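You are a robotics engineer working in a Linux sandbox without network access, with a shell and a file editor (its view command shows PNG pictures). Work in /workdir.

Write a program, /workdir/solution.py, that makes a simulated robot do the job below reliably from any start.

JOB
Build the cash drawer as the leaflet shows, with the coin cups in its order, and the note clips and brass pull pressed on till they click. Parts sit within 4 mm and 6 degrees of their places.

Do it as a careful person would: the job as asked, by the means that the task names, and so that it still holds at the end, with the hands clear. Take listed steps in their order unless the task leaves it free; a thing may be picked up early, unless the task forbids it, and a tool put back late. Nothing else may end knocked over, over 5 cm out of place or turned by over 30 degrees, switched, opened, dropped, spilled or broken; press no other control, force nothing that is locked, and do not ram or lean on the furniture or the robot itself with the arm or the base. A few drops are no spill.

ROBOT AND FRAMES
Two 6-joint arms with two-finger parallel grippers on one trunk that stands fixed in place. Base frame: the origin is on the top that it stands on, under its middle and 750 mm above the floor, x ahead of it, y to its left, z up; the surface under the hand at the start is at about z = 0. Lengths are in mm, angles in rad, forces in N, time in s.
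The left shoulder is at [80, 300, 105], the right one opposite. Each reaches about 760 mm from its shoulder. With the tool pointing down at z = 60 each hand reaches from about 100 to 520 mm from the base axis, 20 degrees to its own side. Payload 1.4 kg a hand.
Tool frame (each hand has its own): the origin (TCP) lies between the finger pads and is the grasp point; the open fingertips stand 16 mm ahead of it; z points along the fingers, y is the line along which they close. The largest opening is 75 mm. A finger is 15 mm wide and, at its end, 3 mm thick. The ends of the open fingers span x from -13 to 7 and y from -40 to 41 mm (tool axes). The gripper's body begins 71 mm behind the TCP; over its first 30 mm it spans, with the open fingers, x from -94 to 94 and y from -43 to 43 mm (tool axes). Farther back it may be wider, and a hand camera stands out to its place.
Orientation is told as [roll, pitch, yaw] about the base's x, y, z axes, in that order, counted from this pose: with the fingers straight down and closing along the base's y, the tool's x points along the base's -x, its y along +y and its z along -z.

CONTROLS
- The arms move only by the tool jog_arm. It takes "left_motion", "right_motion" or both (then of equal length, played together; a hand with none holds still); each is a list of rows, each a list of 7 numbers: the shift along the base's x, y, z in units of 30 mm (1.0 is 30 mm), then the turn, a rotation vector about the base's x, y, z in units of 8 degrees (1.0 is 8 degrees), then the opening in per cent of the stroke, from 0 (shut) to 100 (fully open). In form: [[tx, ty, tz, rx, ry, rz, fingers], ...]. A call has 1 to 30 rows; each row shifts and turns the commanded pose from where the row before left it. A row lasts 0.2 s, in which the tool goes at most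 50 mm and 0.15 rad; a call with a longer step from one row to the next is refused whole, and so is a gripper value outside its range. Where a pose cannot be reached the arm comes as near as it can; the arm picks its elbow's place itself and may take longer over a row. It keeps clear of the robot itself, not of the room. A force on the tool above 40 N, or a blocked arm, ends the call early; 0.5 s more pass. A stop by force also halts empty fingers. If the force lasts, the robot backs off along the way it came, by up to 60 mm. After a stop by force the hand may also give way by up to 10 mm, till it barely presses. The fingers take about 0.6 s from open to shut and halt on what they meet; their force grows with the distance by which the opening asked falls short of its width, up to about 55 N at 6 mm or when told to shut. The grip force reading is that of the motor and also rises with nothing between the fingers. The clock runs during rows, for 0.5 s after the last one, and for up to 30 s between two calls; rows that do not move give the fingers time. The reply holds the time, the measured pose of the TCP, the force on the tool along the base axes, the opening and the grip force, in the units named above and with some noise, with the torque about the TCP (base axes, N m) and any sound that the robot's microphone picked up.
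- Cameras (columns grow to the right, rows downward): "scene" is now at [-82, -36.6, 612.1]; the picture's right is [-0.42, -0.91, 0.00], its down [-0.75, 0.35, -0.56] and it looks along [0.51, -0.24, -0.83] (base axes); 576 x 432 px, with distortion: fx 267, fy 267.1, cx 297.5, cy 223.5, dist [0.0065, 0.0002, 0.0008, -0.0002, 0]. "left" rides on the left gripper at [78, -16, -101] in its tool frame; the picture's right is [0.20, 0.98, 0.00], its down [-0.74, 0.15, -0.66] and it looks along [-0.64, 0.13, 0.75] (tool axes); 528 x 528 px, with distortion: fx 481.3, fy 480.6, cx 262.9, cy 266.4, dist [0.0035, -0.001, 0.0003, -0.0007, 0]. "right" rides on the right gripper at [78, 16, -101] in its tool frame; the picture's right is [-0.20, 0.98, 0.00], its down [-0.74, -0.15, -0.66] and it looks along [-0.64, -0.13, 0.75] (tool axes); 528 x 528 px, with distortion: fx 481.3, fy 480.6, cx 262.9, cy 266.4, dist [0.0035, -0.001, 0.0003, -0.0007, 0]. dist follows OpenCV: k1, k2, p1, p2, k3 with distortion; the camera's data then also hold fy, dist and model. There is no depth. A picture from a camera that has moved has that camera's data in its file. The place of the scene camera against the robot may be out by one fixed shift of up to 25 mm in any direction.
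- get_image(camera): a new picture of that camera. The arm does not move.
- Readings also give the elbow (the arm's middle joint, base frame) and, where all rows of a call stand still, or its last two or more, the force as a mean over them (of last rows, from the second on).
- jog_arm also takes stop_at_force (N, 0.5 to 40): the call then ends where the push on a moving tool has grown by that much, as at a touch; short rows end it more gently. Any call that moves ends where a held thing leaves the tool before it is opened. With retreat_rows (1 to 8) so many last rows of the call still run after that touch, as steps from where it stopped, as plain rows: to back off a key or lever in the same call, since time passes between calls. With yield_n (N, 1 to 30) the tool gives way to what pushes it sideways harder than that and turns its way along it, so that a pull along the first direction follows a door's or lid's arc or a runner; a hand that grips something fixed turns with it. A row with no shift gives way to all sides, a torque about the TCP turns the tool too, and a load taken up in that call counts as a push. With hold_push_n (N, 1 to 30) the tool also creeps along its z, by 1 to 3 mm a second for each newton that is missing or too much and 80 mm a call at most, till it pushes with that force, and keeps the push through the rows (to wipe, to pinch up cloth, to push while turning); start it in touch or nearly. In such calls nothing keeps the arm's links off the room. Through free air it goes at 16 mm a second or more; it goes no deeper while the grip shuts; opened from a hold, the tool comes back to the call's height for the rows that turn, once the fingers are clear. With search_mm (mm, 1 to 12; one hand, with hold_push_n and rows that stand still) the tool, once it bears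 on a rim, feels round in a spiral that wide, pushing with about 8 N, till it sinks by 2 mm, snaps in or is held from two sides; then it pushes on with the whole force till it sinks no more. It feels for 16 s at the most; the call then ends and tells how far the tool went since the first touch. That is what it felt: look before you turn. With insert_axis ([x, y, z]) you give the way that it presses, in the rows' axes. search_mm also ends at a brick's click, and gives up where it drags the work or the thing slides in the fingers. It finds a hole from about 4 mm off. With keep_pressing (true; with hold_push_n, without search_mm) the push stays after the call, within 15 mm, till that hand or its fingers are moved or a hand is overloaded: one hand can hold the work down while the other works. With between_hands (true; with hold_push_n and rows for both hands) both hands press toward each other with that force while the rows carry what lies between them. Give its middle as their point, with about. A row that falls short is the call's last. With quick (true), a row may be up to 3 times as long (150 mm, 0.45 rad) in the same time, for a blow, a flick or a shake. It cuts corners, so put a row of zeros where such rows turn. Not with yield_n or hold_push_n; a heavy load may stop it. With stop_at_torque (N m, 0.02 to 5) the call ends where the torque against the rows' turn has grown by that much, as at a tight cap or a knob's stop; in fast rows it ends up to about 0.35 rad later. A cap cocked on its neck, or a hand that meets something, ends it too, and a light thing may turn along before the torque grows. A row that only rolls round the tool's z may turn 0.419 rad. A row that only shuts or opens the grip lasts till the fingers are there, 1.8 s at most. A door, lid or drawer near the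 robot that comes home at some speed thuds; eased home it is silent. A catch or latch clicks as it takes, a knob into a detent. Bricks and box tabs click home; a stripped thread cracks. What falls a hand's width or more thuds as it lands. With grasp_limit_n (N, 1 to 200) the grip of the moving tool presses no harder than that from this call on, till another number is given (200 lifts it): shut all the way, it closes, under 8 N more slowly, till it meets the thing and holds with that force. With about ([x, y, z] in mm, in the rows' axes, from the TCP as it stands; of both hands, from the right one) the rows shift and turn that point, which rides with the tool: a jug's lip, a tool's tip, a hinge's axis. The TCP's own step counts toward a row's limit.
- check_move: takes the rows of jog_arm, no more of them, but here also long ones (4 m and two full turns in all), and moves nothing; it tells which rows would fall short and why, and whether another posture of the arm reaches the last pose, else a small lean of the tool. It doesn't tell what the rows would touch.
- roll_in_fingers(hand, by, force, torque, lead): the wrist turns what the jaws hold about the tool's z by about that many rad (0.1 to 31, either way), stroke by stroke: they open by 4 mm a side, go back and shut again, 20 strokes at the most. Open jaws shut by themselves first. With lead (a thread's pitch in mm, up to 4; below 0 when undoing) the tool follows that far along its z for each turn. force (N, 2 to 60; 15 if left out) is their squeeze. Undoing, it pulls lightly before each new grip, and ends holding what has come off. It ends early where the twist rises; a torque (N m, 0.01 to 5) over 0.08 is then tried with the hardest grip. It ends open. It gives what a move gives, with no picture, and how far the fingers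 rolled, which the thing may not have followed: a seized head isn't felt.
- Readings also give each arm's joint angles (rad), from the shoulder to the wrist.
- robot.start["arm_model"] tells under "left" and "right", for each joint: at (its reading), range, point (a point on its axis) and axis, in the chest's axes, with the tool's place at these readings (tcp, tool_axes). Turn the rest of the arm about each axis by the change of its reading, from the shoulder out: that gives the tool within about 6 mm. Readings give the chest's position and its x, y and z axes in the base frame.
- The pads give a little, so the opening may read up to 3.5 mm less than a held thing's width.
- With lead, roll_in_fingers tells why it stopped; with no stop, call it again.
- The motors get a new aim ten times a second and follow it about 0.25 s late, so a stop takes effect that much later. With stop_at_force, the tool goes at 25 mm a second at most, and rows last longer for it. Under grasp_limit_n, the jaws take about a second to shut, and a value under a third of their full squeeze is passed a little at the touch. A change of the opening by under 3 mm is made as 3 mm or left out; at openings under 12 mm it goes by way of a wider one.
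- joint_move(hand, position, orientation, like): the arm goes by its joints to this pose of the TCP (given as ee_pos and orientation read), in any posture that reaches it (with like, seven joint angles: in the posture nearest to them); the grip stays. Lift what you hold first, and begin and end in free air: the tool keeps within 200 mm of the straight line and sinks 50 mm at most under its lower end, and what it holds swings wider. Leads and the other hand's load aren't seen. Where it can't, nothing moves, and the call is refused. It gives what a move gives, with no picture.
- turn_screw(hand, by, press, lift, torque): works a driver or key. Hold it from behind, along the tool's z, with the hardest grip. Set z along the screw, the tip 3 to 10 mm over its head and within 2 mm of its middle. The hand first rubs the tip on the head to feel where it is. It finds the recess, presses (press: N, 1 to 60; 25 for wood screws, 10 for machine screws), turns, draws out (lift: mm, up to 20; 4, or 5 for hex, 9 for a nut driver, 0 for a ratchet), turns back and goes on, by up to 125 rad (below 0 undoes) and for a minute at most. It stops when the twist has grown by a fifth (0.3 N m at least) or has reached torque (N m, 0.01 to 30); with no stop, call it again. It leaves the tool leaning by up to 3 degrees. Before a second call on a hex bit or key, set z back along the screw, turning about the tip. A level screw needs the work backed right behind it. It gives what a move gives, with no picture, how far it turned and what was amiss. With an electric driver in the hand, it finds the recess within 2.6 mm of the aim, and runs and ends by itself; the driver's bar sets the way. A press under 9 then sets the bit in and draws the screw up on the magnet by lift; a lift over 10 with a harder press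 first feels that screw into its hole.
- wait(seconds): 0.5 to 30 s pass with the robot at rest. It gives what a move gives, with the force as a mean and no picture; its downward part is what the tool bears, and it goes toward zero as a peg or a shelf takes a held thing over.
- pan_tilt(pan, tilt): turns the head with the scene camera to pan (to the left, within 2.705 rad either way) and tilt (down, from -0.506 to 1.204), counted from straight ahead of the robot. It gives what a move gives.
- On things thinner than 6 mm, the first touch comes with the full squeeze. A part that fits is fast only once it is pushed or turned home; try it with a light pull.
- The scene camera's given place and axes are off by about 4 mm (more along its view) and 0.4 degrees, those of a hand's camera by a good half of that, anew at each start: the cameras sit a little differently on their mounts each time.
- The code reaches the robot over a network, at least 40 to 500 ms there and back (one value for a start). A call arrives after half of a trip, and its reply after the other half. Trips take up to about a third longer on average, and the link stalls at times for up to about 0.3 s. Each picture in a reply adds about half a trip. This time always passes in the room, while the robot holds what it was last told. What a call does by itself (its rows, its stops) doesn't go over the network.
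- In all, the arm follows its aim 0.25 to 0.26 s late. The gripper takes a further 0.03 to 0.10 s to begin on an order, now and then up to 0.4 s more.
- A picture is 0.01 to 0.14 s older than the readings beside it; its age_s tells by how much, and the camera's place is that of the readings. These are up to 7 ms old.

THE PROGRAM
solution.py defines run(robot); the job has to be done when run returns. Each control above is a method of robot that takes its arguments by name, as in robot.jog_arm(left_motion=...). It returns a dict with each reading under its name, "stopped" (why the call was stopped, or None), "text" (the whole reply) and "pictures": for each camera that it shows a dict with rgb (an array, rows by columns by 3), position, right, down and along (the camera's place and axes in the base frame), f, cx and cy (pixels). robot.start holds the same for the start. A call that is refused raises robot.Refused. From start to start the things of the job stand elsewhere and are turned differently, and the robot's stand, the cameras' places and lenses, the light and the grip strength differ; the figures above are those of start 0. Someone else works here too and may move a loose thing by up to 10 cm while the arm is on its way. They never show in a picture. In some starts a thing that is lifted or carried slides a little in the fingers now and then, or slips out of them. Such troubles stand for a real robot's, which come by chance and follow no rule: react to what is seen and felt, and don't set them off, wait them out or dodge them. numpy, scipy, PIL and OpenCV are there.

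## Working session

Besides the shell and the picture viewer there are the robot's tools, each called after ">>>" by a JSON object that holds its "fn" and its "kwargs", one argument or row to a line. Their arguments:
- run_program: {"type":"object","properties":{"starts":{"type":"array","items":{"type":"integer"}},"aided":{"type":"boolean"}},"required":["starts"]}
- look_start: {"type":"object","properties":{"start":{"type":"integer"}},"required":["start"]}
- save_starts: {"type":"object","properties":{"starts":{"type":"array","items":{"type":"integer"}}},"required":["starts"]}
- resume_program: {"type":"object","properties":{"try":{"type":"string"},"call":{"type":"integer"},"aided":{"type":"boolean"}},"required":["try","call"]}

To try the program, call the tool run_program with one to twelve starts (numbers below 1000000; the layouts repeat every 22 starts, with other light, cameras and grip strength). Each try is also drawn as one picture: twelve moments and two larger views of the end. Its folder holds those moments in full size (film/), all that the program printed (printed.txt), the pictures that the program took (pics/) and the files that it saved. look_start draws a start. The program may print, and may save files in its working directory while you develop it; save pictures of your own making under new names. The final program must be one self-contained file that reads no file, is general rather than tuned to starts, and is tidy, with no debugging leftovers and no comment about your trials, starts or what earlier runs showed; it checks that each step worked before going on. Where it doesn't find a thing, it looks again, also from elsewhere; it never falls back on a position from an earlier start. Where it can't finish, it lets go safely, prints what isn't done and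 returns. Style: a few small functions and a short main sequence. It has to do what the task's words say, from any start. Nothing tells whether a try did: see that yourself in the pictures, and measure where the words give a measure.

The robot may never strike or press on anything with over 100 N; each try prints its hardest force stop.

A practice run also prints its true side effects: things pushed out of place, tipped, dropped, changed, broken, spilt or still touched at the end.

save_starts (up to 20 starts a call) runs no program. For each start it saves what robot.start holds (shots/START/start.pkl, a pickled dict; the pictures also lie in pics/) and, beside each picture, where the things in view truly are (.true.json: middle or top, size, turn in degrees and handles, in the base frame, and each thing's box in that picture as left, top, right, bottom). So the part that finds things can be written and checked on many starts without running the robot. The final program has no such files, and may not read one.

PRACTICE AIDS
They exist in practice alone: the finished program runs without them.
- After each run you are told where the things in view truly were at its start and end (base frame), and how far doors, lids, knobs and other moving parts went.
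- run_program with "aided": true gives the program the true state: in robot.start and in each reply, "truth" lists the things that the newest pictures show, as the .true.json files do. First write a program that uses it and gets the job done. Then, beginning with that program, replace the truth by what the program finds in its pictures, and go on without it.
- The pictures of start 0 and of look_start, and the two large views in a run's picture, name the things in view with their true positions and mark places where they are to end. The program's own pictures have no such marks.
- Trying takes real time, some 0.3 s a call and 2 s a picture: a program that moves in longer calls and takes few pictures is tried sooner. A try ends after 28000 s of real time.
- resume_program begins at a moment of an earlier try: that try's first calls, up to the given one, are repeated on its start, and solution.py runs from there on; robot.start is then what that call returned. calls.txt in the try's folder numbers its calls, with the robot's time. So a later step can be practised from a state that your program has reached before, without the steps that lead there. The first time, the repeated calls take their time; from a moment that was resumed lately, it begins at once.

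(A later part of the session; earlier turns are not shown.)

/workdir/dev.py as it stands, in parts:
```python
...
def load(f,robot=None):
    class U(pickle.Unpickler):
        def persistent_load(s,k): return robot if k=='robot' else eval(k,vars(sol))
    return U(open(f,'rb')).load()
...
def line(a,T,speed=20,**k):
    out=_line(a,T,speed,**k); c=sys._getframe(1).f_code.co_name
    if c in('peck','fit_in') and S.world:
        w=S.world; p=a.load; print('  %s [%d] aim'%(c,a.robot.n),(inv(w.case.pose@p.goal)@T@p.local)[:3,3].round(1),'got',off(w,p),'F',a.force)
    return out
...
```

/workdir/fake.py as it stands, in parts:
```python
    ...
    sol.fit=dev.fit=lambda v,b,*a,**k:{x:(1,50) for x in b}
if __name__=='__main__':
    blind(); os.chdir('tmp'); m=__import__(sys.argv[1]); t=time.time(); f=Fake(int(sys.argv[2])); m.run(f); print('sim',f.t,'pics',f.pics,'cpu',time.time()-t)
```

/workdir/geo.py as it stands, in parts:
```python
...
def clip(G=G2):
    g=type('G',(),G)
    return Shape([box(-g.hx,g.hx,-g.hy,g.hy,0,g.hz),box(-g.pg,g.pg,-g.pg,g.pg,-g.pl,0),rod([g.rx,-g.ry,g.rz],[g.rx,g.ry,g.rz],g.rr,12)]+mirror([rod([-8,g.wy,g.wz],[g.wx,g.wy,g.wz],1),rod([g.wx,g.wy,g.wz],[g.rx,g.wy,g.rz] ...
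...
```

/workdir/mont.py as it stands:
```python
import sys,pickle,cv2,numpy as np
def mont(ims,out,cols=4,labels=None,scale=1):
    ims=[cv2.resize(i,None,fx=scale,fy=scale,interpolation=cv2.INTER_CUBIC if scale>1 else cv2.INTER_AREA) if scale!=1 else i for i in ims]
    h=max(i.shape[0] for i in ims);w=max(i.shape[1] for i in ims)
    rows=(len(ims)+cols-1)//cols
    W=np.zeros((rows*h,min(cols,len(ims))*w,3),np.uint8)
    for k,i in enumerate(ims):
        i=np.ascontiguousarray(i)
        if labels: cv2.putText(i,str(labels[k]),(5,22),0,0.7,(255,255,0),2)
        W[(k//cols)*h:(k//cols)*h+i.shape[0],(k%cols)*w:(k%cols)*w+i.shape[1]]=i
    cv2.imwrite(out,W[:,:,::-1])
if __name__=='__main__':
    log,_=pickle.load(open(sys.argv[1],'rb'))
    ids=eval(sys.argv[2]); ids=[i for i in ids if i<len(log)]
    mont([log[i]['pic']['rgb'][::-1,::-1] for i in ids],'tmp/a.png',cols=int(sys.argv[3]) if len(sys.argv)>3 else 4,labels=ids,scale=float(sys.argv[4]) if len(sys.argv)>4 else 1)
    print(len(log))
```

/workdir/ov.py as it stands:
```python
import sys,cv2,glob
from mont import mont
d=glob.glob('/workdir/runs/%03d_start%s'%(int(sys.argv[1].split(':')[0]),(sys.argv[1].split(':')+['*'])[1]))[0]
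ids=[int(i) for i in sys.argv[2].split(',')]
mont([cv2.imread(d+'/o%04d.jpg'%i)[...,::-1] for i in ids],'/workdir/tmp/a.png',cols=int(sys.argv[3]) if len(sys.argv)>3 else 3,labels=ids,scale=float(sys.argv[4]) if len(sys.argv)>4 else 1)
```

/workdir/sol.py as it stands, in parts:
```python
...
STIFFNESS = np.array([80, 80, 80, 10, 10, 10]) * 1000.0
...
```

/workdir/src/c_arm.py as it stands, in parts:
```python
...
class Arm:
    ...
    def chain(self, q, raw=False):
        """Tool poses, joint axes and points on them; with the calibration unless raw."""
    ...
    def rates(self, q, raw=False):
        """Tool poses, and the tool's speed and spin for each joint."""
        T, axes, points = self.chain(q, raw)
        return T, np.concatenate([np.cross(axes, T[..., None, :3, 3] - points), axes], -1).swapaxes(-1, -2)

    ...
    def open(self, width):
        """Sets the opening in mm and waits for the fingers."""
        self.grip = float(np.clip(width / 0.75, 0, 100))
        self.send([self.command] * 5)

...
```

```bash
cd /workdir; grep -v "^  fit [0-9]* cam 0.0mm" runs/013_start3/printed.txt | cut -c1-190 | head -150
```

```text
  fit 2 cam 10.2mm 4.18deg 0.5s jig 0.69/8, case 0.58/3, clip ho 0.78/91 d0.7/0.1
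  fit 4 cam 5.5mm 0.43deg 0.4s jig 0.64/6, case 0.82/86, clip ho 0.76/41 d1.3/0.3
  fit 6 cam 3.8mm 0.53deg 0.3s jig 0.53/8, case 0.80/120, clip ho 0.78/54 d0.6/0.1
  fit 8 cam 0.4mm 0.11deg 0.2s jig 0.70/11, clip ho 0.78/42
  fit 10 cam 2.1mm 0.57deg 0.3s jig 0.76/59, case 0.77/129, clip ho 0.78/35
  left b [10.04 -2.34  0.81] d [ 1.   -0.21  1.08  1.25  2.67 -0.8 ] k [-0.01  0.88  0.27 -0.29 -0.2  -0.29] mount [-0.28  1.63  2.64 -0.19  0.3   0.29]
  fit 12 cam 16.9mm 7.18deg 0.8s rack 0.82/140, back bo 0.85/91 d0.5/0.1, cross r 0.84/110 d0.6/0.2, divider 0.78/60 d1.0/0.5, divider 0.84/86 d0.7/0.5, oak fro 0.75/46 d0.8/0.4
  fit 14 cam 3.9mm 0.59deg 0.5s rack 0.81/83, back bo 0.85/70 d0.7/0.1, cross r 0.81/72 d0.5/0.1, divider 0.82/91, divider 0.81/86, oak fro 0.70/10 d0.7/0.3
  fit 16 cam 1.5mm 0.49deg 0.5s jig 0.83/57, case 0.78/94, rack 0.80/15 d2.0/0.1, back bo 0.73/36, cross r 0.83/35, divider 0.77/10, oak fro 0.81/7
  fit 18 cam 1.5mm 0.56deg 0.5s jig 0.75/30, case 0.40/4, rack 0.78/22, back bo 0.80/101, cross r 0.82/85, divider 0.83/61, divider 0.82/102, oak fro 0.73/64
  fit 20 cam 1.3mm 0.16deg 0.5s jig 0.86/4, rack 0.78/96, back bo 0.84/131, cross r 0.84/115, divider 0.79/80, divider 0.83/70, oak fro 0.80/49
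  right b [-28.63  -2.6    0.8 ] d [ 0.1  -0.18 -0.34 -6.75 -0.28  1.4 ] k [-0.27  0.41  0.21 -0.42 -0.26  0.02] mount [ 0.71 -0.   -1.43 -0.04 -0.06 -0.1 ]
CHECKPOINT calibrated 20 t=41
===== back board
route back board [('right', '(-0.0 -20.0 12.0 | 180.00 -16.00 90.00)', None)]
  fit 23 cam 1.0mm 0.35deg 0.4s rack 0.72/60, cross r 0.85/112, divider 0.73/17, divider 0.73/56, oak fro 0.77/81
  fit 23 cam 0.1mm 0.01deg 0.1s back bo 0.82/115
 hold [29] width 11.4 (0.6 -0.4 -0.0 | 0.37 0.09 -0.17)
  fit_in [32] aim [ 0.  0. 72.] got (0.4 -0.1 75.1 | 0.12 -0.21 -0.13) F [-6.  -2.4 -1.8]
  fit 33 cam 2.3mm 0.46deg 0.3s jig 0.83/30, case 0.82/44
  fit_in [34] aim [ 0.  0. 61.] got (-2.1 -0.8 60.2 | -0.00 0.13 -0.08) F [4.6 2.  1.4]
  fit 35 cam 0.3mm 0.05deg 0.1s jig 0.86/40, case 0.76/42
  peck [36] aim [ 0.  0. 58.] got (2.4 1.5 61.7 | 0.46 -0.85 0.03) F [-1.5  0.7  0. ]
  peck [39] aim [ 0.  0. 40.] got (0.0 -0.0 45.8 | 0.08 -0.36 0.02) F [1.7 1.7 0.1]
  fit_in [40] aim [  0.  -0. -10.] got (-1.2 1.6 1.5 | 0.62 -0.47 0.11) F [ 1.8 -0.1  7. ]
 release [40] F [ 1.8 -0.1  7. ]
  fit 46 cam 1.2mm 0.23deg 0.3s jig 0.79/26, case 0.81/67 d1.0/0.1
  fit 46 cam 0.3mm 0.05deg 0.1s back bo 0.84/113 d1.0/0.3
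 fit_in -> False [46]
  fitted True (0.9 -0.4 0.3 | 0.07 0.14 -0.21)
CHECKPOINT back board 46 t=90
===== cross rail
route cross rail [('right', '(0.0 0.0 6.0 | 180.00 0.00 -90.00)', None)]
  fit 49 cam 1.1mm 0.04deg 0.5s jig 0.85/37, case 0.83/4, rack 0.71/85, divider 0.77/60, divider 0.80/84, oak fro 0.74/43
  fit 49 cam 0.1mm 0.02deg 0.1s cross r 0.80/118
 hold [56] width 5.1 (-0.8 0.7 -0.7 | 0.05 0.00 -0.19)
  fit_in [59] aim [-0. -0. 72.] got (-0.6 0.2 71.1 | 0.37 -0.48 0.04) F [-5.6 -6.5 -3.7]
  fit 60 cam 1.4mm 0.64deg 0.4s jig 0.85/19, case 0.79/83, back bo 0.80/53
  fit_in [61] aim [-0. -0. 61.] got (-1.0 1.1 62.1 | 0.38 -0.11 0.10) F [-4.4 -6.4 -2.4]
  fit 62 cam 0.3mm 0.12deg 0.1s jig 0.80/20, case 0.83/83, back bo 0.84/52
  peck [63] aim [ 0.  0. 58.] got (0.1 2.2 59.7 | 0.43 -0.31 0.22) F [-2.5 -2.9  0. ]
  peck [66] aim [ 0.  0. 40.] got (0.1 0.6 42.2 | 0.11 -0.19 0.28) F [2.6 5.  1.6]
  fit_in [67] aim [  0.1   0.6 -10. ] got (-0.2 1.7 0.3 | 0.12 -0.19 0.03) F [3.5 3.4 9.1]
 release [67] F [3.5 3.4 9.1]
  fit 73 cam 1.6mm 0.31deg 0.3s jig 0.80/17, case 0.80/71, back bo 0.67/18
  fit 73 cam 0.2mm 0.05deg 0.1s cross r 0.83/81 d1.7/0.5
 fit_in -> False [73]
  fitted True (0.7 -1.1 -1.2 | 0.47 0.10 0.16)
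CHECKPOINT cross rail 73 t=144
===== divider
route divider [('right', '(12.0 0.0 11.0 | 180.00 16.00 180.00)', None)]
  fit 75 cam 1.8mm 0.33deg 0.3s rack 0.75/76, divider 0.81/80
  fit 75 cam 0.4mm 0.08deg 0.0s divider 0.83/87
 hold [83] width 5.4 (-0.5 0.2 0.6 | -0.13 0.08 -0.12)
  fit_in [86] aim [-0.7 -0.  72. ] got (-2.2 0.5 74.1 | 0.14 0.23 -0.17) F [1.4 3.1 1.7]
  fit 87 cam 1.2mm 0.40deg 0.4s case 0.77/47, back bo 0.83/140
  fit_in [88] aim [-0.7 -0.  61. ] got (-1.4 -0.6 58.3 | -0.09 0.45 0.03) F [5.6 6.8 2.4]
  fit 89 cam 0.5mm 0.14deg 0.3s case 0.77/41, back bo 0.80/135, cross r 0.85/10 d0.8/0.2
  peck [90] aim [-0.7 -0.  58. ] got (-1.0 0.2 57.8 | -0.06 0.15 0.04) F [4.7 5.  2.8]
  peck [91] aim [-0.7 -0.  40. ] got (-1.6 0.5 37.0 | -0.17 0.30 0.10) F [5.2 5.7 1. ]
  peck [92] aim [-1.6  0.5 40. ] got (-2.9 -0.2 36.5 | -0.47 0.44 -0.27) F [ 3.9  2.2 -0.7]
  peck [95] aim [-1.6  0.5 22. ] got (-2.9 1.7 24.1 | -0.04 0.14 0.14) F [4.4 4.6 2.1]
  peck [96] aim [-2.9  1.7 22.7] got (-3.0 1.7 24.0 | -0.03 0.20 0.09) F [3.4 4.6 1.4]
  peck [97] aim [-2.9  1.7  4.7] got (-3.1 1.5 16.1 | 0.24 -0.26 0.10) F [5.3 4.6 8.8]
  peck [98] aim [-2.9  0.2 22.7] got (-2.7 -1.0 20.5 | -0.07 0.24 -0.05) F [-5.3 -5.6 -3.4]
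  peck [101] aim [-2.9  0.2  4.7] got (-3.3 2.0 14.5 | 0.16 -0.26 0.28) F [3.  3.8 8.4]
  peck [102] aim [-2.9  3.2 22.7] got (-3.2 2.5 24.4 | 0.07 0.08 -0.25) F [-5.4 -7.9 -3.1]
  peck [104] aim [-2.9  3.2  4.7] got (-3.2 1.9 13.5 | -0.03 0.11 -0.17) F [2.5 4.  8.5]
  peck [105] aim [-2.9 -1.3 22.7] got (-3.5 -1.2 16.7 | -0.39 0.49 -0.28) F [-0.9  0.2 -2.9]
  peck [108] aim [-2.9 -1.3  4.7] got (-3.3 0.4 13.6 | 0.43 -0.38 0.19) F [3.7 4.  7.2]
  peck [109] aim [-2.9  4.7 22.7] got (-4.9 2.9 23.6 | -0.34 0.36 -0.14) F [-5.6 -7.7 -3.6]
  peck [112] aim [-2.9  4.7  4.7] got (-4.0 3.0 11.0 | -0.42 0.01 -0.15) F [4.9 4.7 8.6]
  fit_in [113] aim [ -4.   3. -10.] got (-4.2 3.0 10.7 | 0.50 -0.75 0.31) F [ 3.8  3.8 10.4]
 release [113] F [ 3.8  3.8 10.4]
  fit 119 cam 1.5mm 0.28deg 0.4s case 0.74/31, back bo 0.81/86, cross r 0.79/78
  fit 119 cam 0.3mm 0.08deg 0.1s divider 0.70/87 d4.0/1.0
 fit_in -> False [119]
  fitted False (0.7 -1.0 3.8 | 0.45 0.16 0.93)
CHECKPOINT divider 119 t=235
===== divider
route divider [('right', '(12.0 0.0 11.0 | 180.00 8.00 180.00)', None)]
  fit 121 cam 0.8mm 0.20deg 0.2s rack 0.73/100
  fit 121 cam 1.2mm 0.15deg 0.0s divider 0.82/89
 hold [126] width 5.4 (-0.2 1.3 -0.1 | -0.39 -0.22 -0.26)
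  fit_in [129] aim [-0.7  0.  72. ] got (-0.5 0.3 73.7 | 0.13 -0.21 -0.52) F [1.2 1.3 1.4]
  fit 130 cam 0.9mm 0.22deg 0.4s case 0.81/67, back bo 0.80/84, cross r 0.70/6, divider 0.40/45, oak fro 0.80/24
  fit_in [131] aim [-0.7  0.  61. ] got (-2.2 1.1 61.1 | 0.08 0.12 -0.24) F [2.6 2.3 1.3]
  fit 132 cam 0.2mm 0.07deg 0.2s case 0.80/68, back bo 0.81/76, cross r 0.80/20, divider 0.42/42, oak fro 0.76/23
  peck [133] aim [-0.7 -0.  58. ] got (-1.7 1.1 58.0 | 0.02 -0.10 -0.34) F [-0.1  1.2  1.7]
  peck [136] aim [-0.7 -0.  40. ] got (-2.4 2.3 41.7 | 0.31 0.02 0.00) F [3.9 2.7 0.8]
  peck [137] aim [-2.4  2.3 40. ] got (-3.8 3.6 41.4 | 0.14 0.01 0.32) F [ 0.9 -0.5  1.8]
  peck [139] aim [-2.4  2.3 22. ] got (-4.9 2.7 23.5 | -0.09 0.20 -0.04) F [-0.4 -0.5  2.1]
  peck [140] aim [-4.9  2.7 22.7] got (-5.1 2.8 23.4 | -0.08 0.15 -0.05) F [2.7 1.  0.6]
  peck [141] aim [-4.9  2.7  4.7] got (-4.7 2.9 14.5 | -0.01 -0.14 0.05) F [3.1 0.8 8.2]
  peck [142] aim [-4.9  1.2 22.7] got (-5.2 0.3 21.3 | -0.32 0.37 -0.18) F [-1.7  0.1 -3.5]
  peck [145] aim [-4.9  1.2  4.7] got (-5.7 2.8 14.6 | 0.01 -0.24 0.05) F [3.1 1.6 7.7]
  peck [146] aim [-4.9  4.2 22.7] got (-7.5 3.3 21.3 | -0.20 0.25 -0.18) F [-5.7 -5.5 -2.9]
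  peck [149] aim [-4.9  4.2  4.7] got (-7.0 3.5 12.6 | -0.14 0.30 -0.05) F [5.  1.7 8.3]
  fit_in [150] aim [ -7.    3.5 -10. ] got (-5.3 3.2 9.9 | 0.36 -0.83 -0.18) F [ 3.9  1.6 13.9]
 release [150] F [ 3.9  1.6 13.9]
  fit 156 cam 0.9mm 0.23deg 0.4s case 0.80/29, back bo 0.80/79, cross r 0.79/79, divider 0.33/51, oak fro 0.60/3
  fit 156 cam 0.1mm 0.04deg 0.1s divider 0.76/86 d4.0/1.1
 fit_in -> False [156]
  fitted False (0.5 -0.4 3.9 | 0.38 0.12 1.05)
CHECKPOINT divider 156 t=304
===== oak front
route oak front [('right', '(0.0 0.0 16.0 | 180.00 8.00 -90.00)', None)]
  fit 158 cam 1.7mm 0.33deg 0.3s jig 0.71/16, case 0.85/17, rack 0.73/53, back bo 0.76/8
  fit 158 cam 1.1mm 0.22deg 0.1s oak fro 0.82/128
 hold [166] width 17.7 (-0.8 -1.3 0.8 | 0.22 -0.04 0.05)
  fit_in [169] aim [-1. -0. 74.] got (-1.7 1.3 71.1 | -0.47 0.33 0.01) F [ 3.   5.4 -0.1]
  fit 170 cam 1.5mm 0.63deg 0.4s case 0.84/36, clip ho 0.77/21, cross r 0.75/72, divider 0.38/48, divider 0.68/4
  fit_in [171] aim [-1. -0. 63.] got (-1.8 2.5 60.2 | -0.32 0.16 -0.53) F [3.8 6.5 0.2]
  fit 172 cam 0.4mm 0.18deg 0.2s case 0.80/37, clip ho 0.76/11, back bo 0.86/1, cross r 0.76/70, divider 0.31/50, divider 0.44/7
  peck [173] aim [-1. -0. 60.] got (-2.3 2.7 59.4 | -0.27 0.37 -0.27) F [2.7 4.4 0.4]
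  peck [176] aim [-1. -0. 42.] got (-3.4 1.2 49.8 | 0.11 0.07 -0.14) F [1.5 4.6 7.5]
  fit_in [177] aim [ -3.4   1.2 -10. ] got (-4.6 3.0 40.8 | 2.81 -2.23 -0.03) F [-1.9 -2.2 28.3]
 release [177] F [-1.9 -2.2 28.3]
  fit 183 cam 0.7mm 0.25deg 0.4s case 0.78/56 d0.6/0.0, back bo 0.82/6, cross r 0.81/73, divider 0.40/67, divider 0.00/3
 fit_in -> False [183]
  fitted False (0.0 0.0 0.0 | 0.00 0.00 -0.00)
CHECKPOINT oak front 183 t=356
===== white cup
route white cup [('left', '(26.5 0.0 52.0 | 180.00 0.00 90.00)', None)]
  fit 185 cam 2.0mm 0.33deg 0.2s clip ho 0.78/44
  fit 185 cam 0.6mm 0.11deg 0.3s white c 0.69/146 d0.8/0.6
 hold [189] width 3.0 (0.6 0.4 0.7 | -0.06 -0.04 -0.11)
  fit_in [192] aim [-0.  0. 88.] got (25.6 33.7 74.3 | 0.38 0.26 12.15) F [-2.   1.4 -1.8]
  fit 193 cam 3.2mm 0.20deg 0.6s jig 0.79/61, case 0.56/123, rack 0.51/19, clip ho 0.68/21, back bo 0.84/34, cross r 0.66/37, divider 0.26/43, divider 0.41/33 d0.5/0.2, oak fro 0.44/16
  fit 193 cam 0.1mm 0.02deg 0.2s white c 0.66/156 d0.8/0.3
  fit_in [194] aim [ 0.  0. 77.] got (28.0 34.3 66.6 | 0.31 0.32 12.87) F [ 2.9 -0.9  2.3]
  fit 195 cam 0.6mm 0.11deg 0.3s jig 0.79/58, case 0.55/112, rack 0.40/15, clip ho 0.77/20, back bo 0.73/34, cross r 0.67/39, divider 0.26/46, divider 0.38/36, oak fro 0.54/10
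  peck [196] aim [-0.  0. 74.] got (29.1 33.9 63.2 | 0.16 0.11 13.03) F [ 1.9 -2.2  2.1]
  peck [199] aim [-0.  0. 56.] got (121.8 96.4 20.9 | 2.17 -3.21 39.18) F [7.1 0.6 7.9]
   [200] stops so far: 1, the hardest at 59 N / stopped in row 7 (left hand): the force on the tool passed its limit at 59 N (the readings are from after the stop); the commanded pose is now
Traceback (most recent call last):
  File "/workdir/x4.py", line 13, in run
    go(w,[w.back,w.rail,*w.dividers,w.front,*w.cups,*w.clips,w.pull])
    ~~^^^^^^^^^^^^^^^^^^^^^^^^^^^^^^^^^^^^^^^^^^^^^^^^^^^^^^^^^^^^^^^
  File "/workdir/x4.py", line 8, in go
    print('=====',p.name); carry_home(w,p); print('  fitted',p.fitted,off(w,p)); p.sure=True; checkpoint(w,p.name)
                           ~~~~~~~~~~^^^^^
  File "/workdir/sol.py", line 1121, in carry_home
    fit_in(world, arm)
    ~~~~~~^^^^^^^^^^^^
  File "/workdir/dev.py", line 106, in g
```

View /workdir/runs/013_start3/film.png

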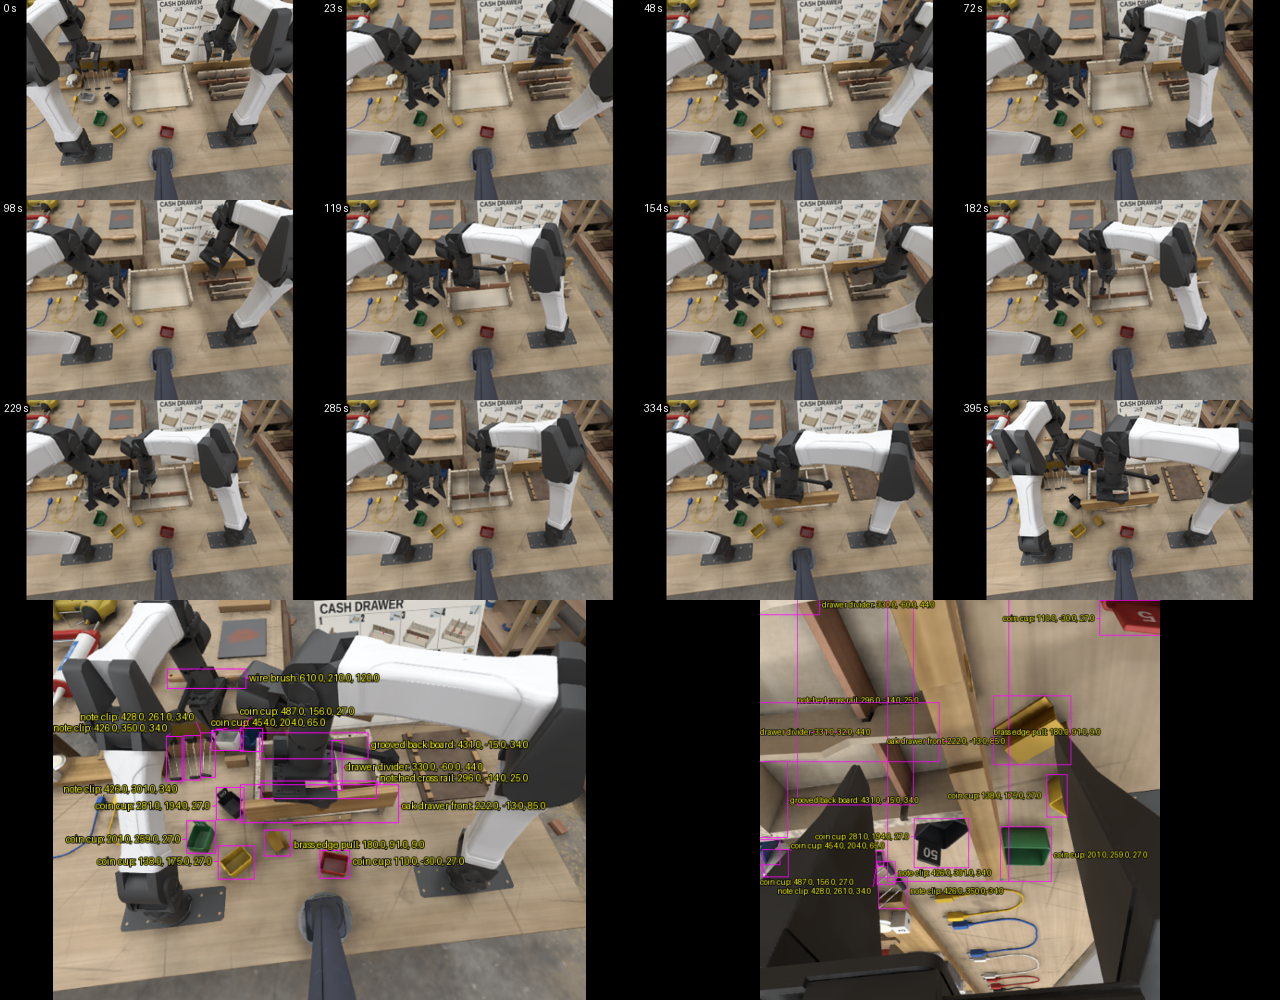

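```bash
cd /workdir; python ov.py 13 73,87,89,119,132,156 3 1.2; sed -n 188,202p runs/013_start3/calls.txt | cut -c1-250
```

```text
188 366.9 s jog_arm
189 368.6 s jog_arm
190 370.6 s jog_arm
191 373.4 s jog_arm
192 376.6 s jog_arm
193 376.7 s get_image
194 380.4 s jog_arm
195 380.5 s get_image
196 385.3 s jog_arm
197 386.0 s jog_arm
198 386.8 s jog_arm
199 393.1 s jog_arm
200 395.1 s jog_arm
```

View /workdir/tmp/a.png

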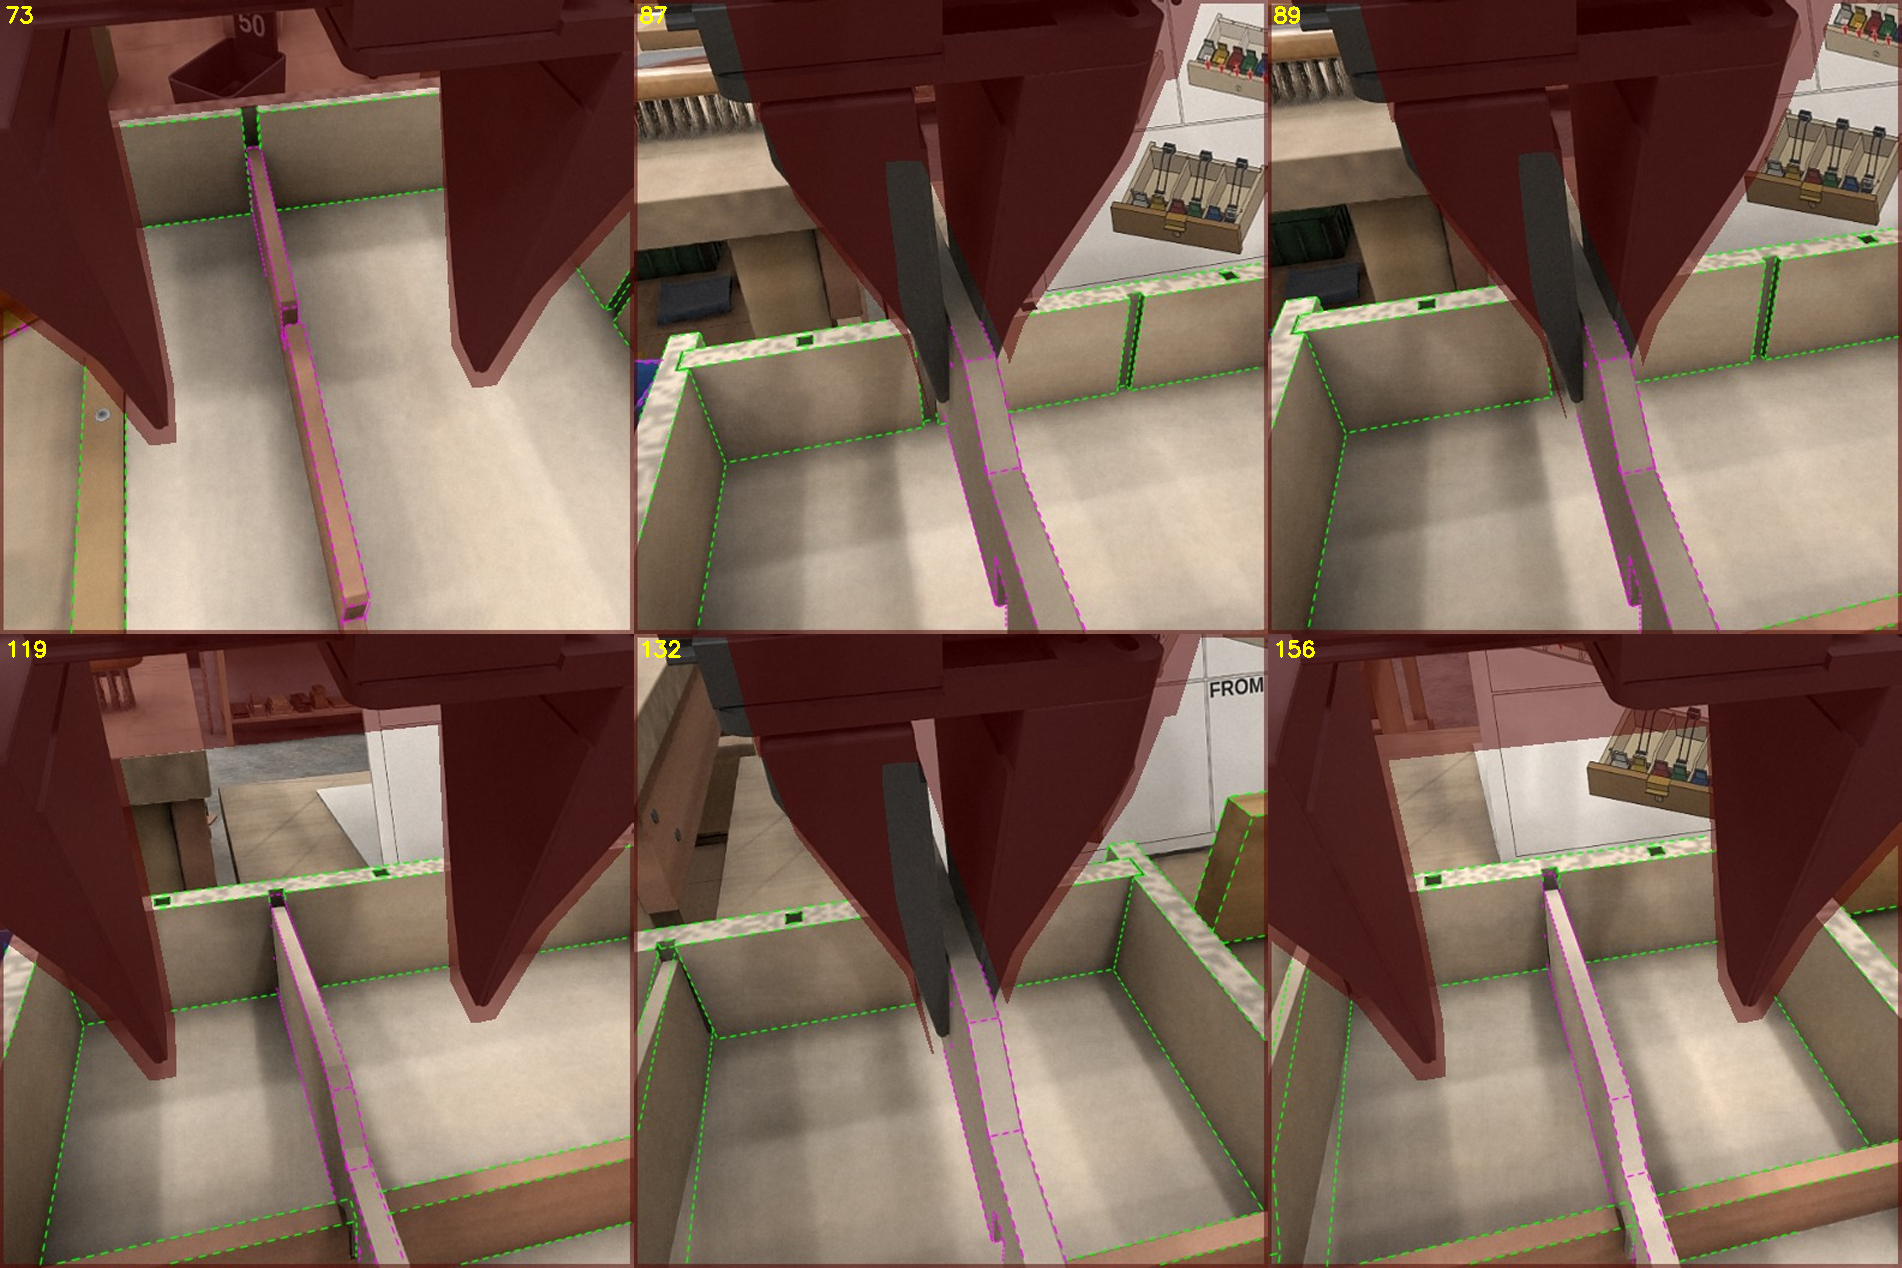

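```bash
cd /workdir; cat > rv.py <<'E'
"""raw crops: python rv.py RUN n:x0:y0:size,... [cols] [out]"""
import sys,cv2,glob,numpy as np
from dev import *
from mont import mont
d=glob.glob('/workdir/runs/%03d_start%s'%(int(sys.argv[1].split(':')[0]),(sys.argv[1].split(':')+['*'])[1]))[0]
out=int(sys.argv[4]) if len(sys.argv)>4 else 520; ims=[]; L=[]
for spec in sys.argv[2].split(','):
    n,*c=map(int,spec.split(':')); w,arm,pic=load(d+'/v%04d.pkl'%n); im=cv2.imdecode(pic['rgb'],1); im=im[::-1,::-1] if arm else im
    if c: im=im[c[1]:c[1]+c[2],c[0]:c[0]+c[2]]
    im=np.clip((im/255.)**.75*255,0,255).astype(np.uint8)
    ims.append(cv2.resize(im,None,fx=out/im.shape[1],fy=out/im.shape[1],interpolation=cv2.INTER_CUBIC)); L.append(n)
mont(ims,'/workdir/tmp/a.png',cols=int(sys.argv[3]) if len(sys.argv)>3 else 3,labels=L)
E
python rv.py 13 119:200:350:178,156:200:350:178,170,183,193,73:190:200:150
```

```text
(no output)
```

View /workdir/tmp/a.png

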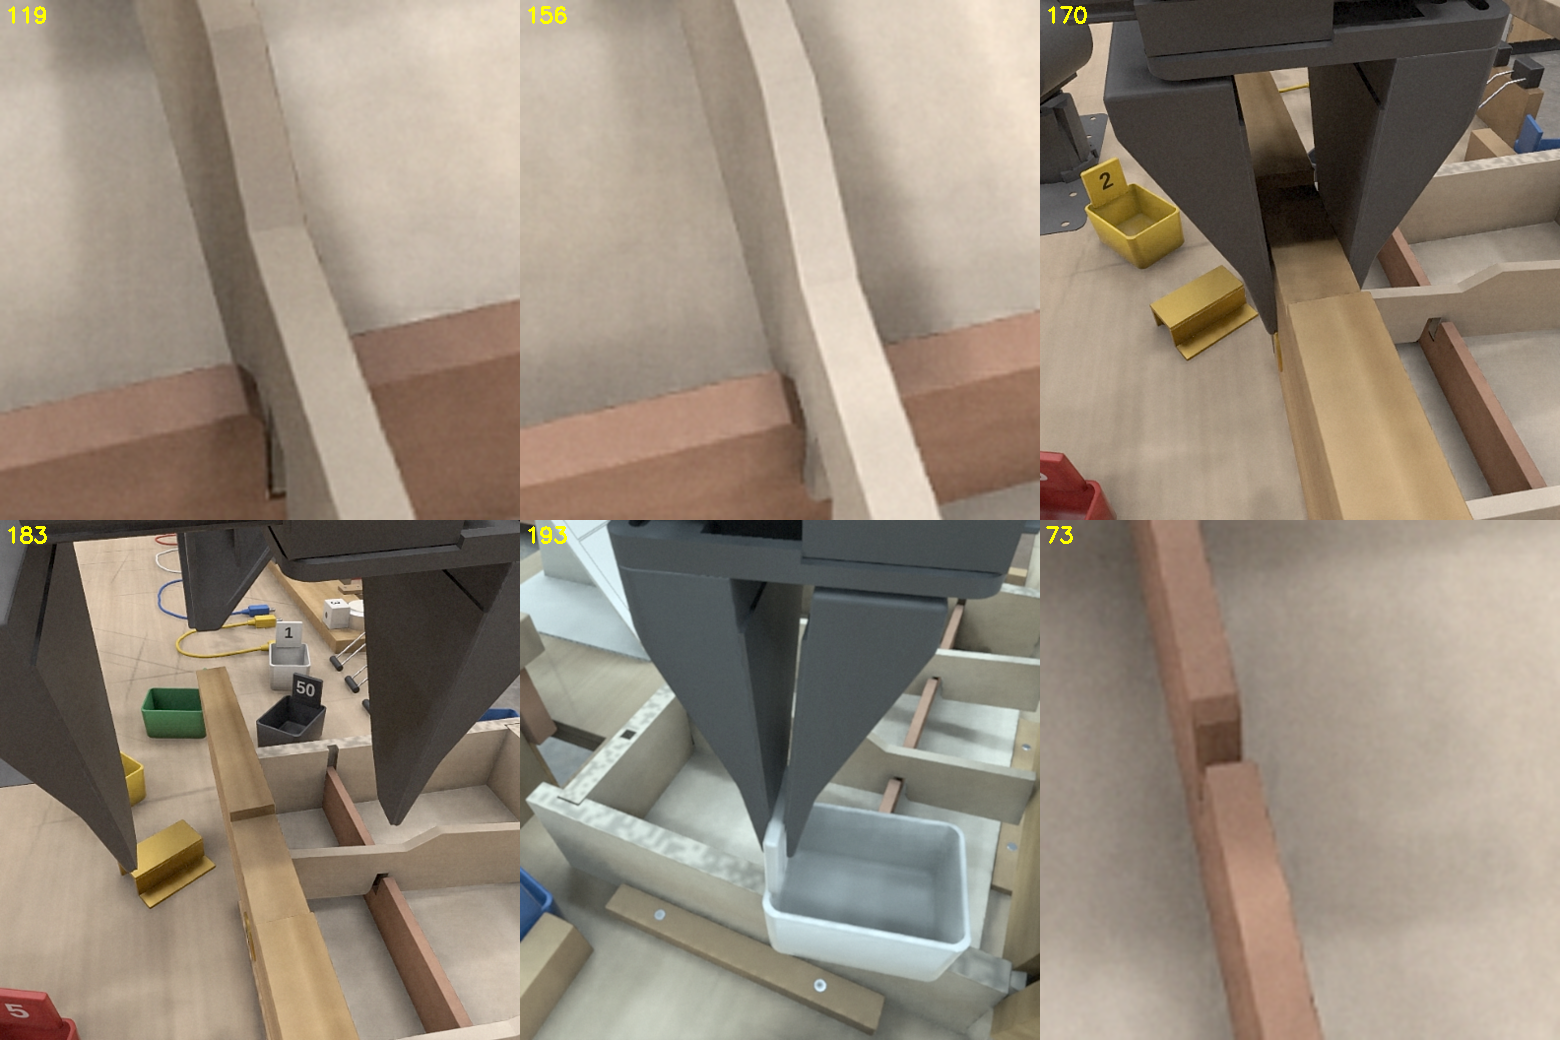

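```bash
cd /workdir; cat > lag.py <<'E'
from dev import *
import glob
def recs(run):
    out=[]
    with open(glob.glob('/workdir/runs/%s/lag.pkl'%run)[0],'rb') as h:
        while True:
            try: out.append(pickle.load(h))
            except EOFError: return out
def plot(series,out,W=560,H=380,cols=3):
    ims=[]
    for title,x,y,c in series:
        im=np.full((H,W,3),255,np.uint8); x0,x1=x.min()-1e-6,x.max()+1e-6; y1=45
        for v in range(-40,41,10): cv2.line(im,(0,int(H/2-v/y1*H/2)),(W,int(H/2-v/y1*H/2)),(200,200,200) if v else (0,0,0),1)
        for a,b,k in zip(x,y,c): cv2.circle(im,(int(10+(a-x0)/(x1-x0)*(W-20)),int(H/2-b/y1*H/2)),3,k,-1)
        cv2.putText(im,'%s x %.2f..%.2f'%(title,x0,x1),(5,16),0,.55,(0,0,0),1); ims.append(im)
    from mont import mont; mont(ims,out,cols=cols)
if __name__=='__main__':
    R=recs(sys.argv[1]); w,_=load(sorted(glob.glob('runs/%s/ck*.pkl'%sys.argv[1]))[0]); a=w.arms[1]
    R=[r for r in R if r['side']=='right' and r['caller'][1] not in('release',) and r['caller'][0]!='release' and abs(r['F'][2])<6]
    q=np.array([r['q'] for r in R]); cmd=np.array([r['cmd'] for r in R]); s=np.array([r['sense'] for r in R]); mv=q-np.array([r['q0'] for r in R])
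    lag=np.array([r['cmd']-r['q']-a.rates(r['q'])[1][2]*r['w']/STIFFNESS for r in R])*1000
    fast=np.array([r['speed']>15 for r in R])
    T,ax,pt=a.chain(q,True)
    lev=lambda j,P:np.cross(ax[:,j],P-pt[:,j])[:,2]
    X=[mv[:,0],lev(1,pt[:,3])+lev(1,pt[:,2])*.6,lev(2,T[:,:3,3])*.3+lev(2,pt[:,3]),lev(3,T[:,:3,3]),mv[:,4],mv[:,5]]
    S_=[]
    for j in range(6):
        k=(np.abs(mv[:,j])>.008)&(s[:,j]!=0)
        S_.append(('J%d'%j,X[j][k],lag[k,j],[((255,0,0) if f else (255,160,0)) if v>0 else ((0,0,255) if f else (0,180,200)) for v,f in zip(s[k,j],fast[k])]))
    plot(S_,'tmp/a.png'); print(len(R),R[-1]['fr'])
E
python lag.py 013_start3
```

```text
70 [0.01 0.01 0.01 0.01 0.01 0.01]
```

View /workdir/tmp/a.png

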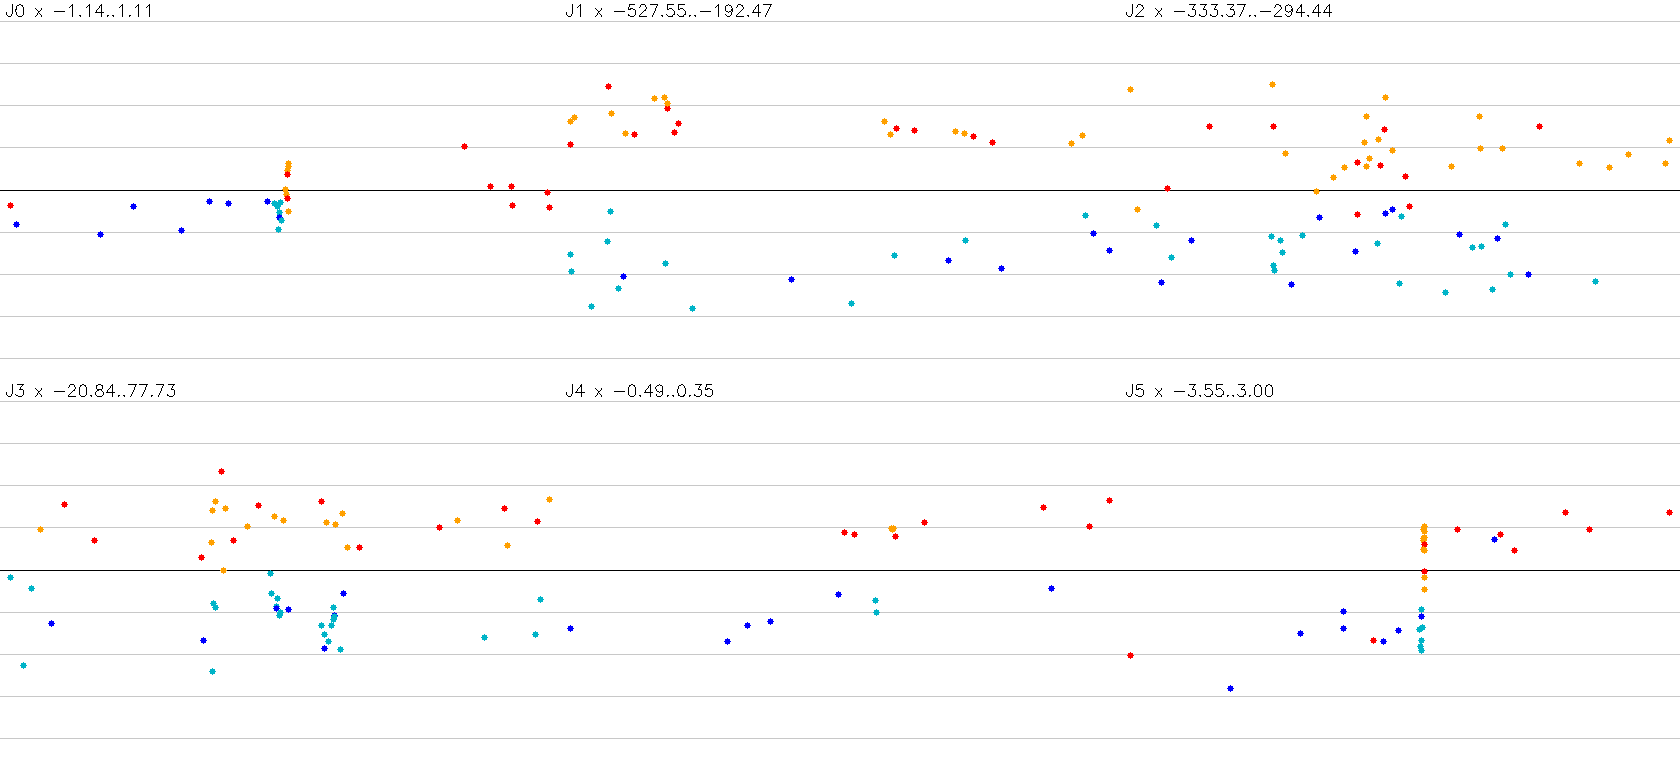

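```bash
cd /workdir; cat > t3.py <<'E'
from lag import *
R=recs('013_start3'); w,_=load('runs/013_start3/ck0020.pkl'); a=w.arms[1]
R=[r for r in R if r['side']=='right']
A=[];b=[]
for r in R:
    J=a.rates(r['q'],True)[1]; JiT=np.linalg.inv(J).T[:3]; lag=r['cmd']-r['q']
    A.append(np.c_[-JiT*STIFFNESS*lag, -(JiT*STIFFNESS)@np.linalg.inv(J)]); b.append(r['F'])
A=np.vstack(A); b=np.concatenate(b)
for cols in (6,12):
    x=np.linalg.lstsq(A[:,:cols],b,rcond=None)[0]; print(x[:6],x[6:9],x[9:]*1000,'rms',np.std((A[:,:cols]@x-b).reshape(-1,3),0),b.std())
for r in R[8:60]:
    print('%-9s %2d'%(r['caller'][1][:9],r['speed']),' '.join('%5.0f/%3.0f%s'%(m*1000,l*1000,' +-'[int(s)]) for m,l,s in zip(r['q']-r['q0'],r['cmd']-r['q'],r['sense'])),'| err',' '.join('%4.1f'%v for v in a.rates(r['q'])[1][:3]@(r['q']-r['goal'])))
E
python t3.py
```

```text
[0.2  0.41 0.2  3.27 1.76 0.56] [] [] rms [1.89 1.69 1.8 ] 3.8169401487009766
[0.29 0.49 0.24 3.48 0.49 0.63] [ 1.04 -0.71  0.56] [-5.66 -7.09 -1.54] rms [1.65 1.49 1.58] 3.8169401487009766
line      10    -1/  1    -21/-22-   -68/-25-    95/ 22+    -1/ -8      4/ -4  | err -0.7  0.3 -2.7
travel    32   860/  1+    93/ 18+  -354/ -4+    16/-17-    -5/  4+   865/  7- | err -4.6  0.3  0.7
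line       6    -4/ -4-     6/ 11+   -10/-13-    -6/-21-    -0/ -9     21/ 10+ | err  0.3 -0.2  3.0
line       6     0/ -0    -12/-11-    72/ -9+   -63/ -9-     1/ -8      1/ -2  | err -2.1 -0.9 -1.0
line       4    -0/ -0      3/ 13+    -6/-15-   -16/ -7-    -1/ -7     -2/-12- | err  2.2  1.4  3.6
line       2    -2/ -5-    -6/  1     55/ 20+   -55/-28-    -1/-23-    -7/-12- | err -0.2 -0.1  5.7
line       4     1/ -2     16/ 29+   156/ 15+  -178/-32-    -7/ -3      1/ -1  | err -1.5  1.2 11.1
g         40     1/ -1     -1/ -5      1/ -5     -2/ -3      1/-10     -1/  1  | err -0.1  0.3  0.1
line       8   -17/ -5-   -24/-23-   -60/-16-   102/ 10+    -5/-10-   -21/ -9- | err -1.6  0.2 -4.6
line      20   -16/ -6-   -15/-21-   -73/-22-   103/ 15+    -5/-10-   -20/-11- | err -1.6  0.8 -4.6
travel    44  -429/-10-  -425/ 15+   583/  3+   -47/ -9-   261/ -4- -3550/-20+ | err -3.6  3.1 -2.9
line      10    -2/ -6-    23/ 13+    73/ 10+   -94/-11-    13/ 10+   -19/-17- | err -0.9 -0.1 -0.9
line      10     4/ -4     31/ 16+    78/  6+  -112/ -9-    -1/ -0     -0/-17- | err -1.2  1.4 -0.8
line      10    -1/  1    -33/-17-   -68/-21-   110/ 12+     2/ -0     -1/  1  | err -2.4 -0.5 -2.1
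travel    32   952/ -4+   393/ 11+  -760/-11-   333/ 11+    -9/ 10    942/  8+ | err -3.8  3.3 -0.2
line       6    -8/ -7-    15/ 12+   -11/-15-    10/ 13+     9/ 11+    -0/-12- | err -0.5  0.3 -0.6
line       6     2/ -3     24/ 17+   -10/-14-    -1/  3      8/ 15+    10/ 10+ | err -1.0  1.1  1.1
line       4     2/ -3      7/ 15+    -3/  4     -4/ -8-     4/ 13+     0/  1  | err  0.0  2.1  1.7
line       2     2/ -2     -9/-14-    81/ 16+   -70/-15-     6/ 10+    -3/  3  | err  0.0  0.4  2.1
line       4     2/ -3     22/ 21+   134/ 38+  -154/-43-     0/ -1      6/  8+ | err -0.5  0.7 10.2
g         40    -1/  1     -1/ -1      0/ -1      1/  1      0/  1     -3/  3  | err  0.2 -0.3  0.3
line       8     2/ -0      1/-29-  -104/ -8-   118/  6+     0/ -0     -1/  2  | err -0.6 -0.7 -4.2
line      20    -1/  2      4/-25-  -110/-11-   104/ 15+    -1/  2     -2/  3  | err  1.1  0.0 -4.1
travel    44 -1114/ -8-  -776/-10-   944/  6+  -247/ -9-   248/ 15+  2019/ 10+ | err -0.6  1.5 -0.6
line      10   -38/ -3-    28/ 13+    84/  5+  -115/ -7-     0/ 18+   -37/-14- | err -0.5  0.6 -1.7
line      10   -24/ -9-    37/ 11+    80/  5+  -120/-10-     3/ 12+   -27/-18- | err -1.3  1.5 -2.1
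line      10     5/ -5    -39/ -7-   -74/-25-   117/ 13+     1/ -1      3/ -3  | err -2.6  1.9 -1.4
travel    32  1100/ -1+   821/  9+ -1296/ -6-   349/  2+   -72/ -6-  -476/-17- | err -3.4  2.4  0.4
line       6    -4/ -7-    -5/-16-    10/ 21+    -7/-23-     1/ 16+    -1/-15- | err -1.5  0.4  2.1
line       6    -6/ -4-    -9/-17-    80/  2+   -60/ -8-   -15/ -7-     0/  1  | err -0.8 -0.6 -2.9
line       4     1/ -0     -1/-18-     3/ 15+    -4/-16-     0/  1      2/ 10+ | err -0.3  0.2 -0.2
line       2     1/ -2     -9/-21-    99/  8+   -86/ -9-    -0/  1     -0/  0  | err -0.8  0.5 -3.2
line       4     2/ -1      0/-22-     2/ -3      5/  8+     3/ 11+     8/  5+ | err -1.3 -0.6 -3.7
line       2     6/  2+    -4/-18-    63/ 24+   -58/-25-     4/ 13+     2/ -1  | err -1.3  1.2  2.0
line       4    -0/  1      1/-19-    -1/ 21+     1/-21-    -1/  3      1/ 12+ | err -0.1  0.0  1.3
line       2     1/ -0    -12/ 10     51/ 37+   -48/-43-     3/ 11+     0/  2  | err -0.4 -0.4 11.5
line       4    -5/ -3-     4/ 11+   -24/-20-    29/ 16+    -3/  2     -2/  2  | err  0.2 -1.2 -2.3
line       2     7/  2+     1/ 16+    30/ 43+   -32/-43-     8/ 10+     6/ 12+ | err -0.6  1.6  9.9
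line       4    -1/  1      8/ 16+   -54/-12-    52/  6+    -2/  1      9/  7+ | err -0.4 -0.8  1.6
line       2    -4/ -4-    -3/ 18+    44/ 37+   -40/-45-    -5/-11-     0/ -1  | err -0.4 -1.5  8.9
line       4    -4/ -6-    -2/-27-   -10/-16-    20/ 14+    -1/  1     -2/-16- | err -0.6  0.1 -6.1
line       2     3/ -3      1/ 22+    42/ 29+   -45/-30-     1/  0      1/  0  | err -0.6  1.5  9.0
line       4     6/  5+    27/ 15+   -86/-13-    80/ -1+     2/  0     12/  8+ | err -2.0 -1.9  0.8
line       2     3/  5+    -1/ 17+    48/ 28+   -47/-40-     6/ -5      6/  7+ | err -1.2 -1.8  6.3
line       4     0/ -2    -25/ 25     45/ 48+   -41/-60-    -2/-15-    -8/ -6- | err -0.7 -0.5 20.9
g         40    -2/  2      1/ -2     -2/  1      1/ -1      1/ -1      0/ -0  | err  0.8 -0.3  0.2
line       8    14/  5+   -14/-28-   -63/-18-    97/ 14+     0/ 14+    19/  5+ | err -1.5 -0.1 -7.6
line      20    15/  4+     2/-30-   -97/ -7-   113/  7+    -0/ 15+    18/  6+ | err -1.1  1.0 -5.9
travel    44 -1143/ -4+  -608/ 13+   868/ -4+  -119/-11-   -63/  9+   425/ 10+ | err -3.6  3.2 -4.1
line      10   -27/ -4-    22/ 13+    68/ 10+   -99/-15-     4/ 11+   -20/ -9- | err -1.1 -0.1 -0.0
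line      10   -13/ -3-    33/ 14+    80/  8+  -111/-17-    -3/  1     -9/-14- | err -1.7  0.2 -0.2
line      10    -0/  0    -31/-13-   -69/-25-   113/ 11+    -0/ -0      2/ -2  | err -3.8  1.2 -2.9
```

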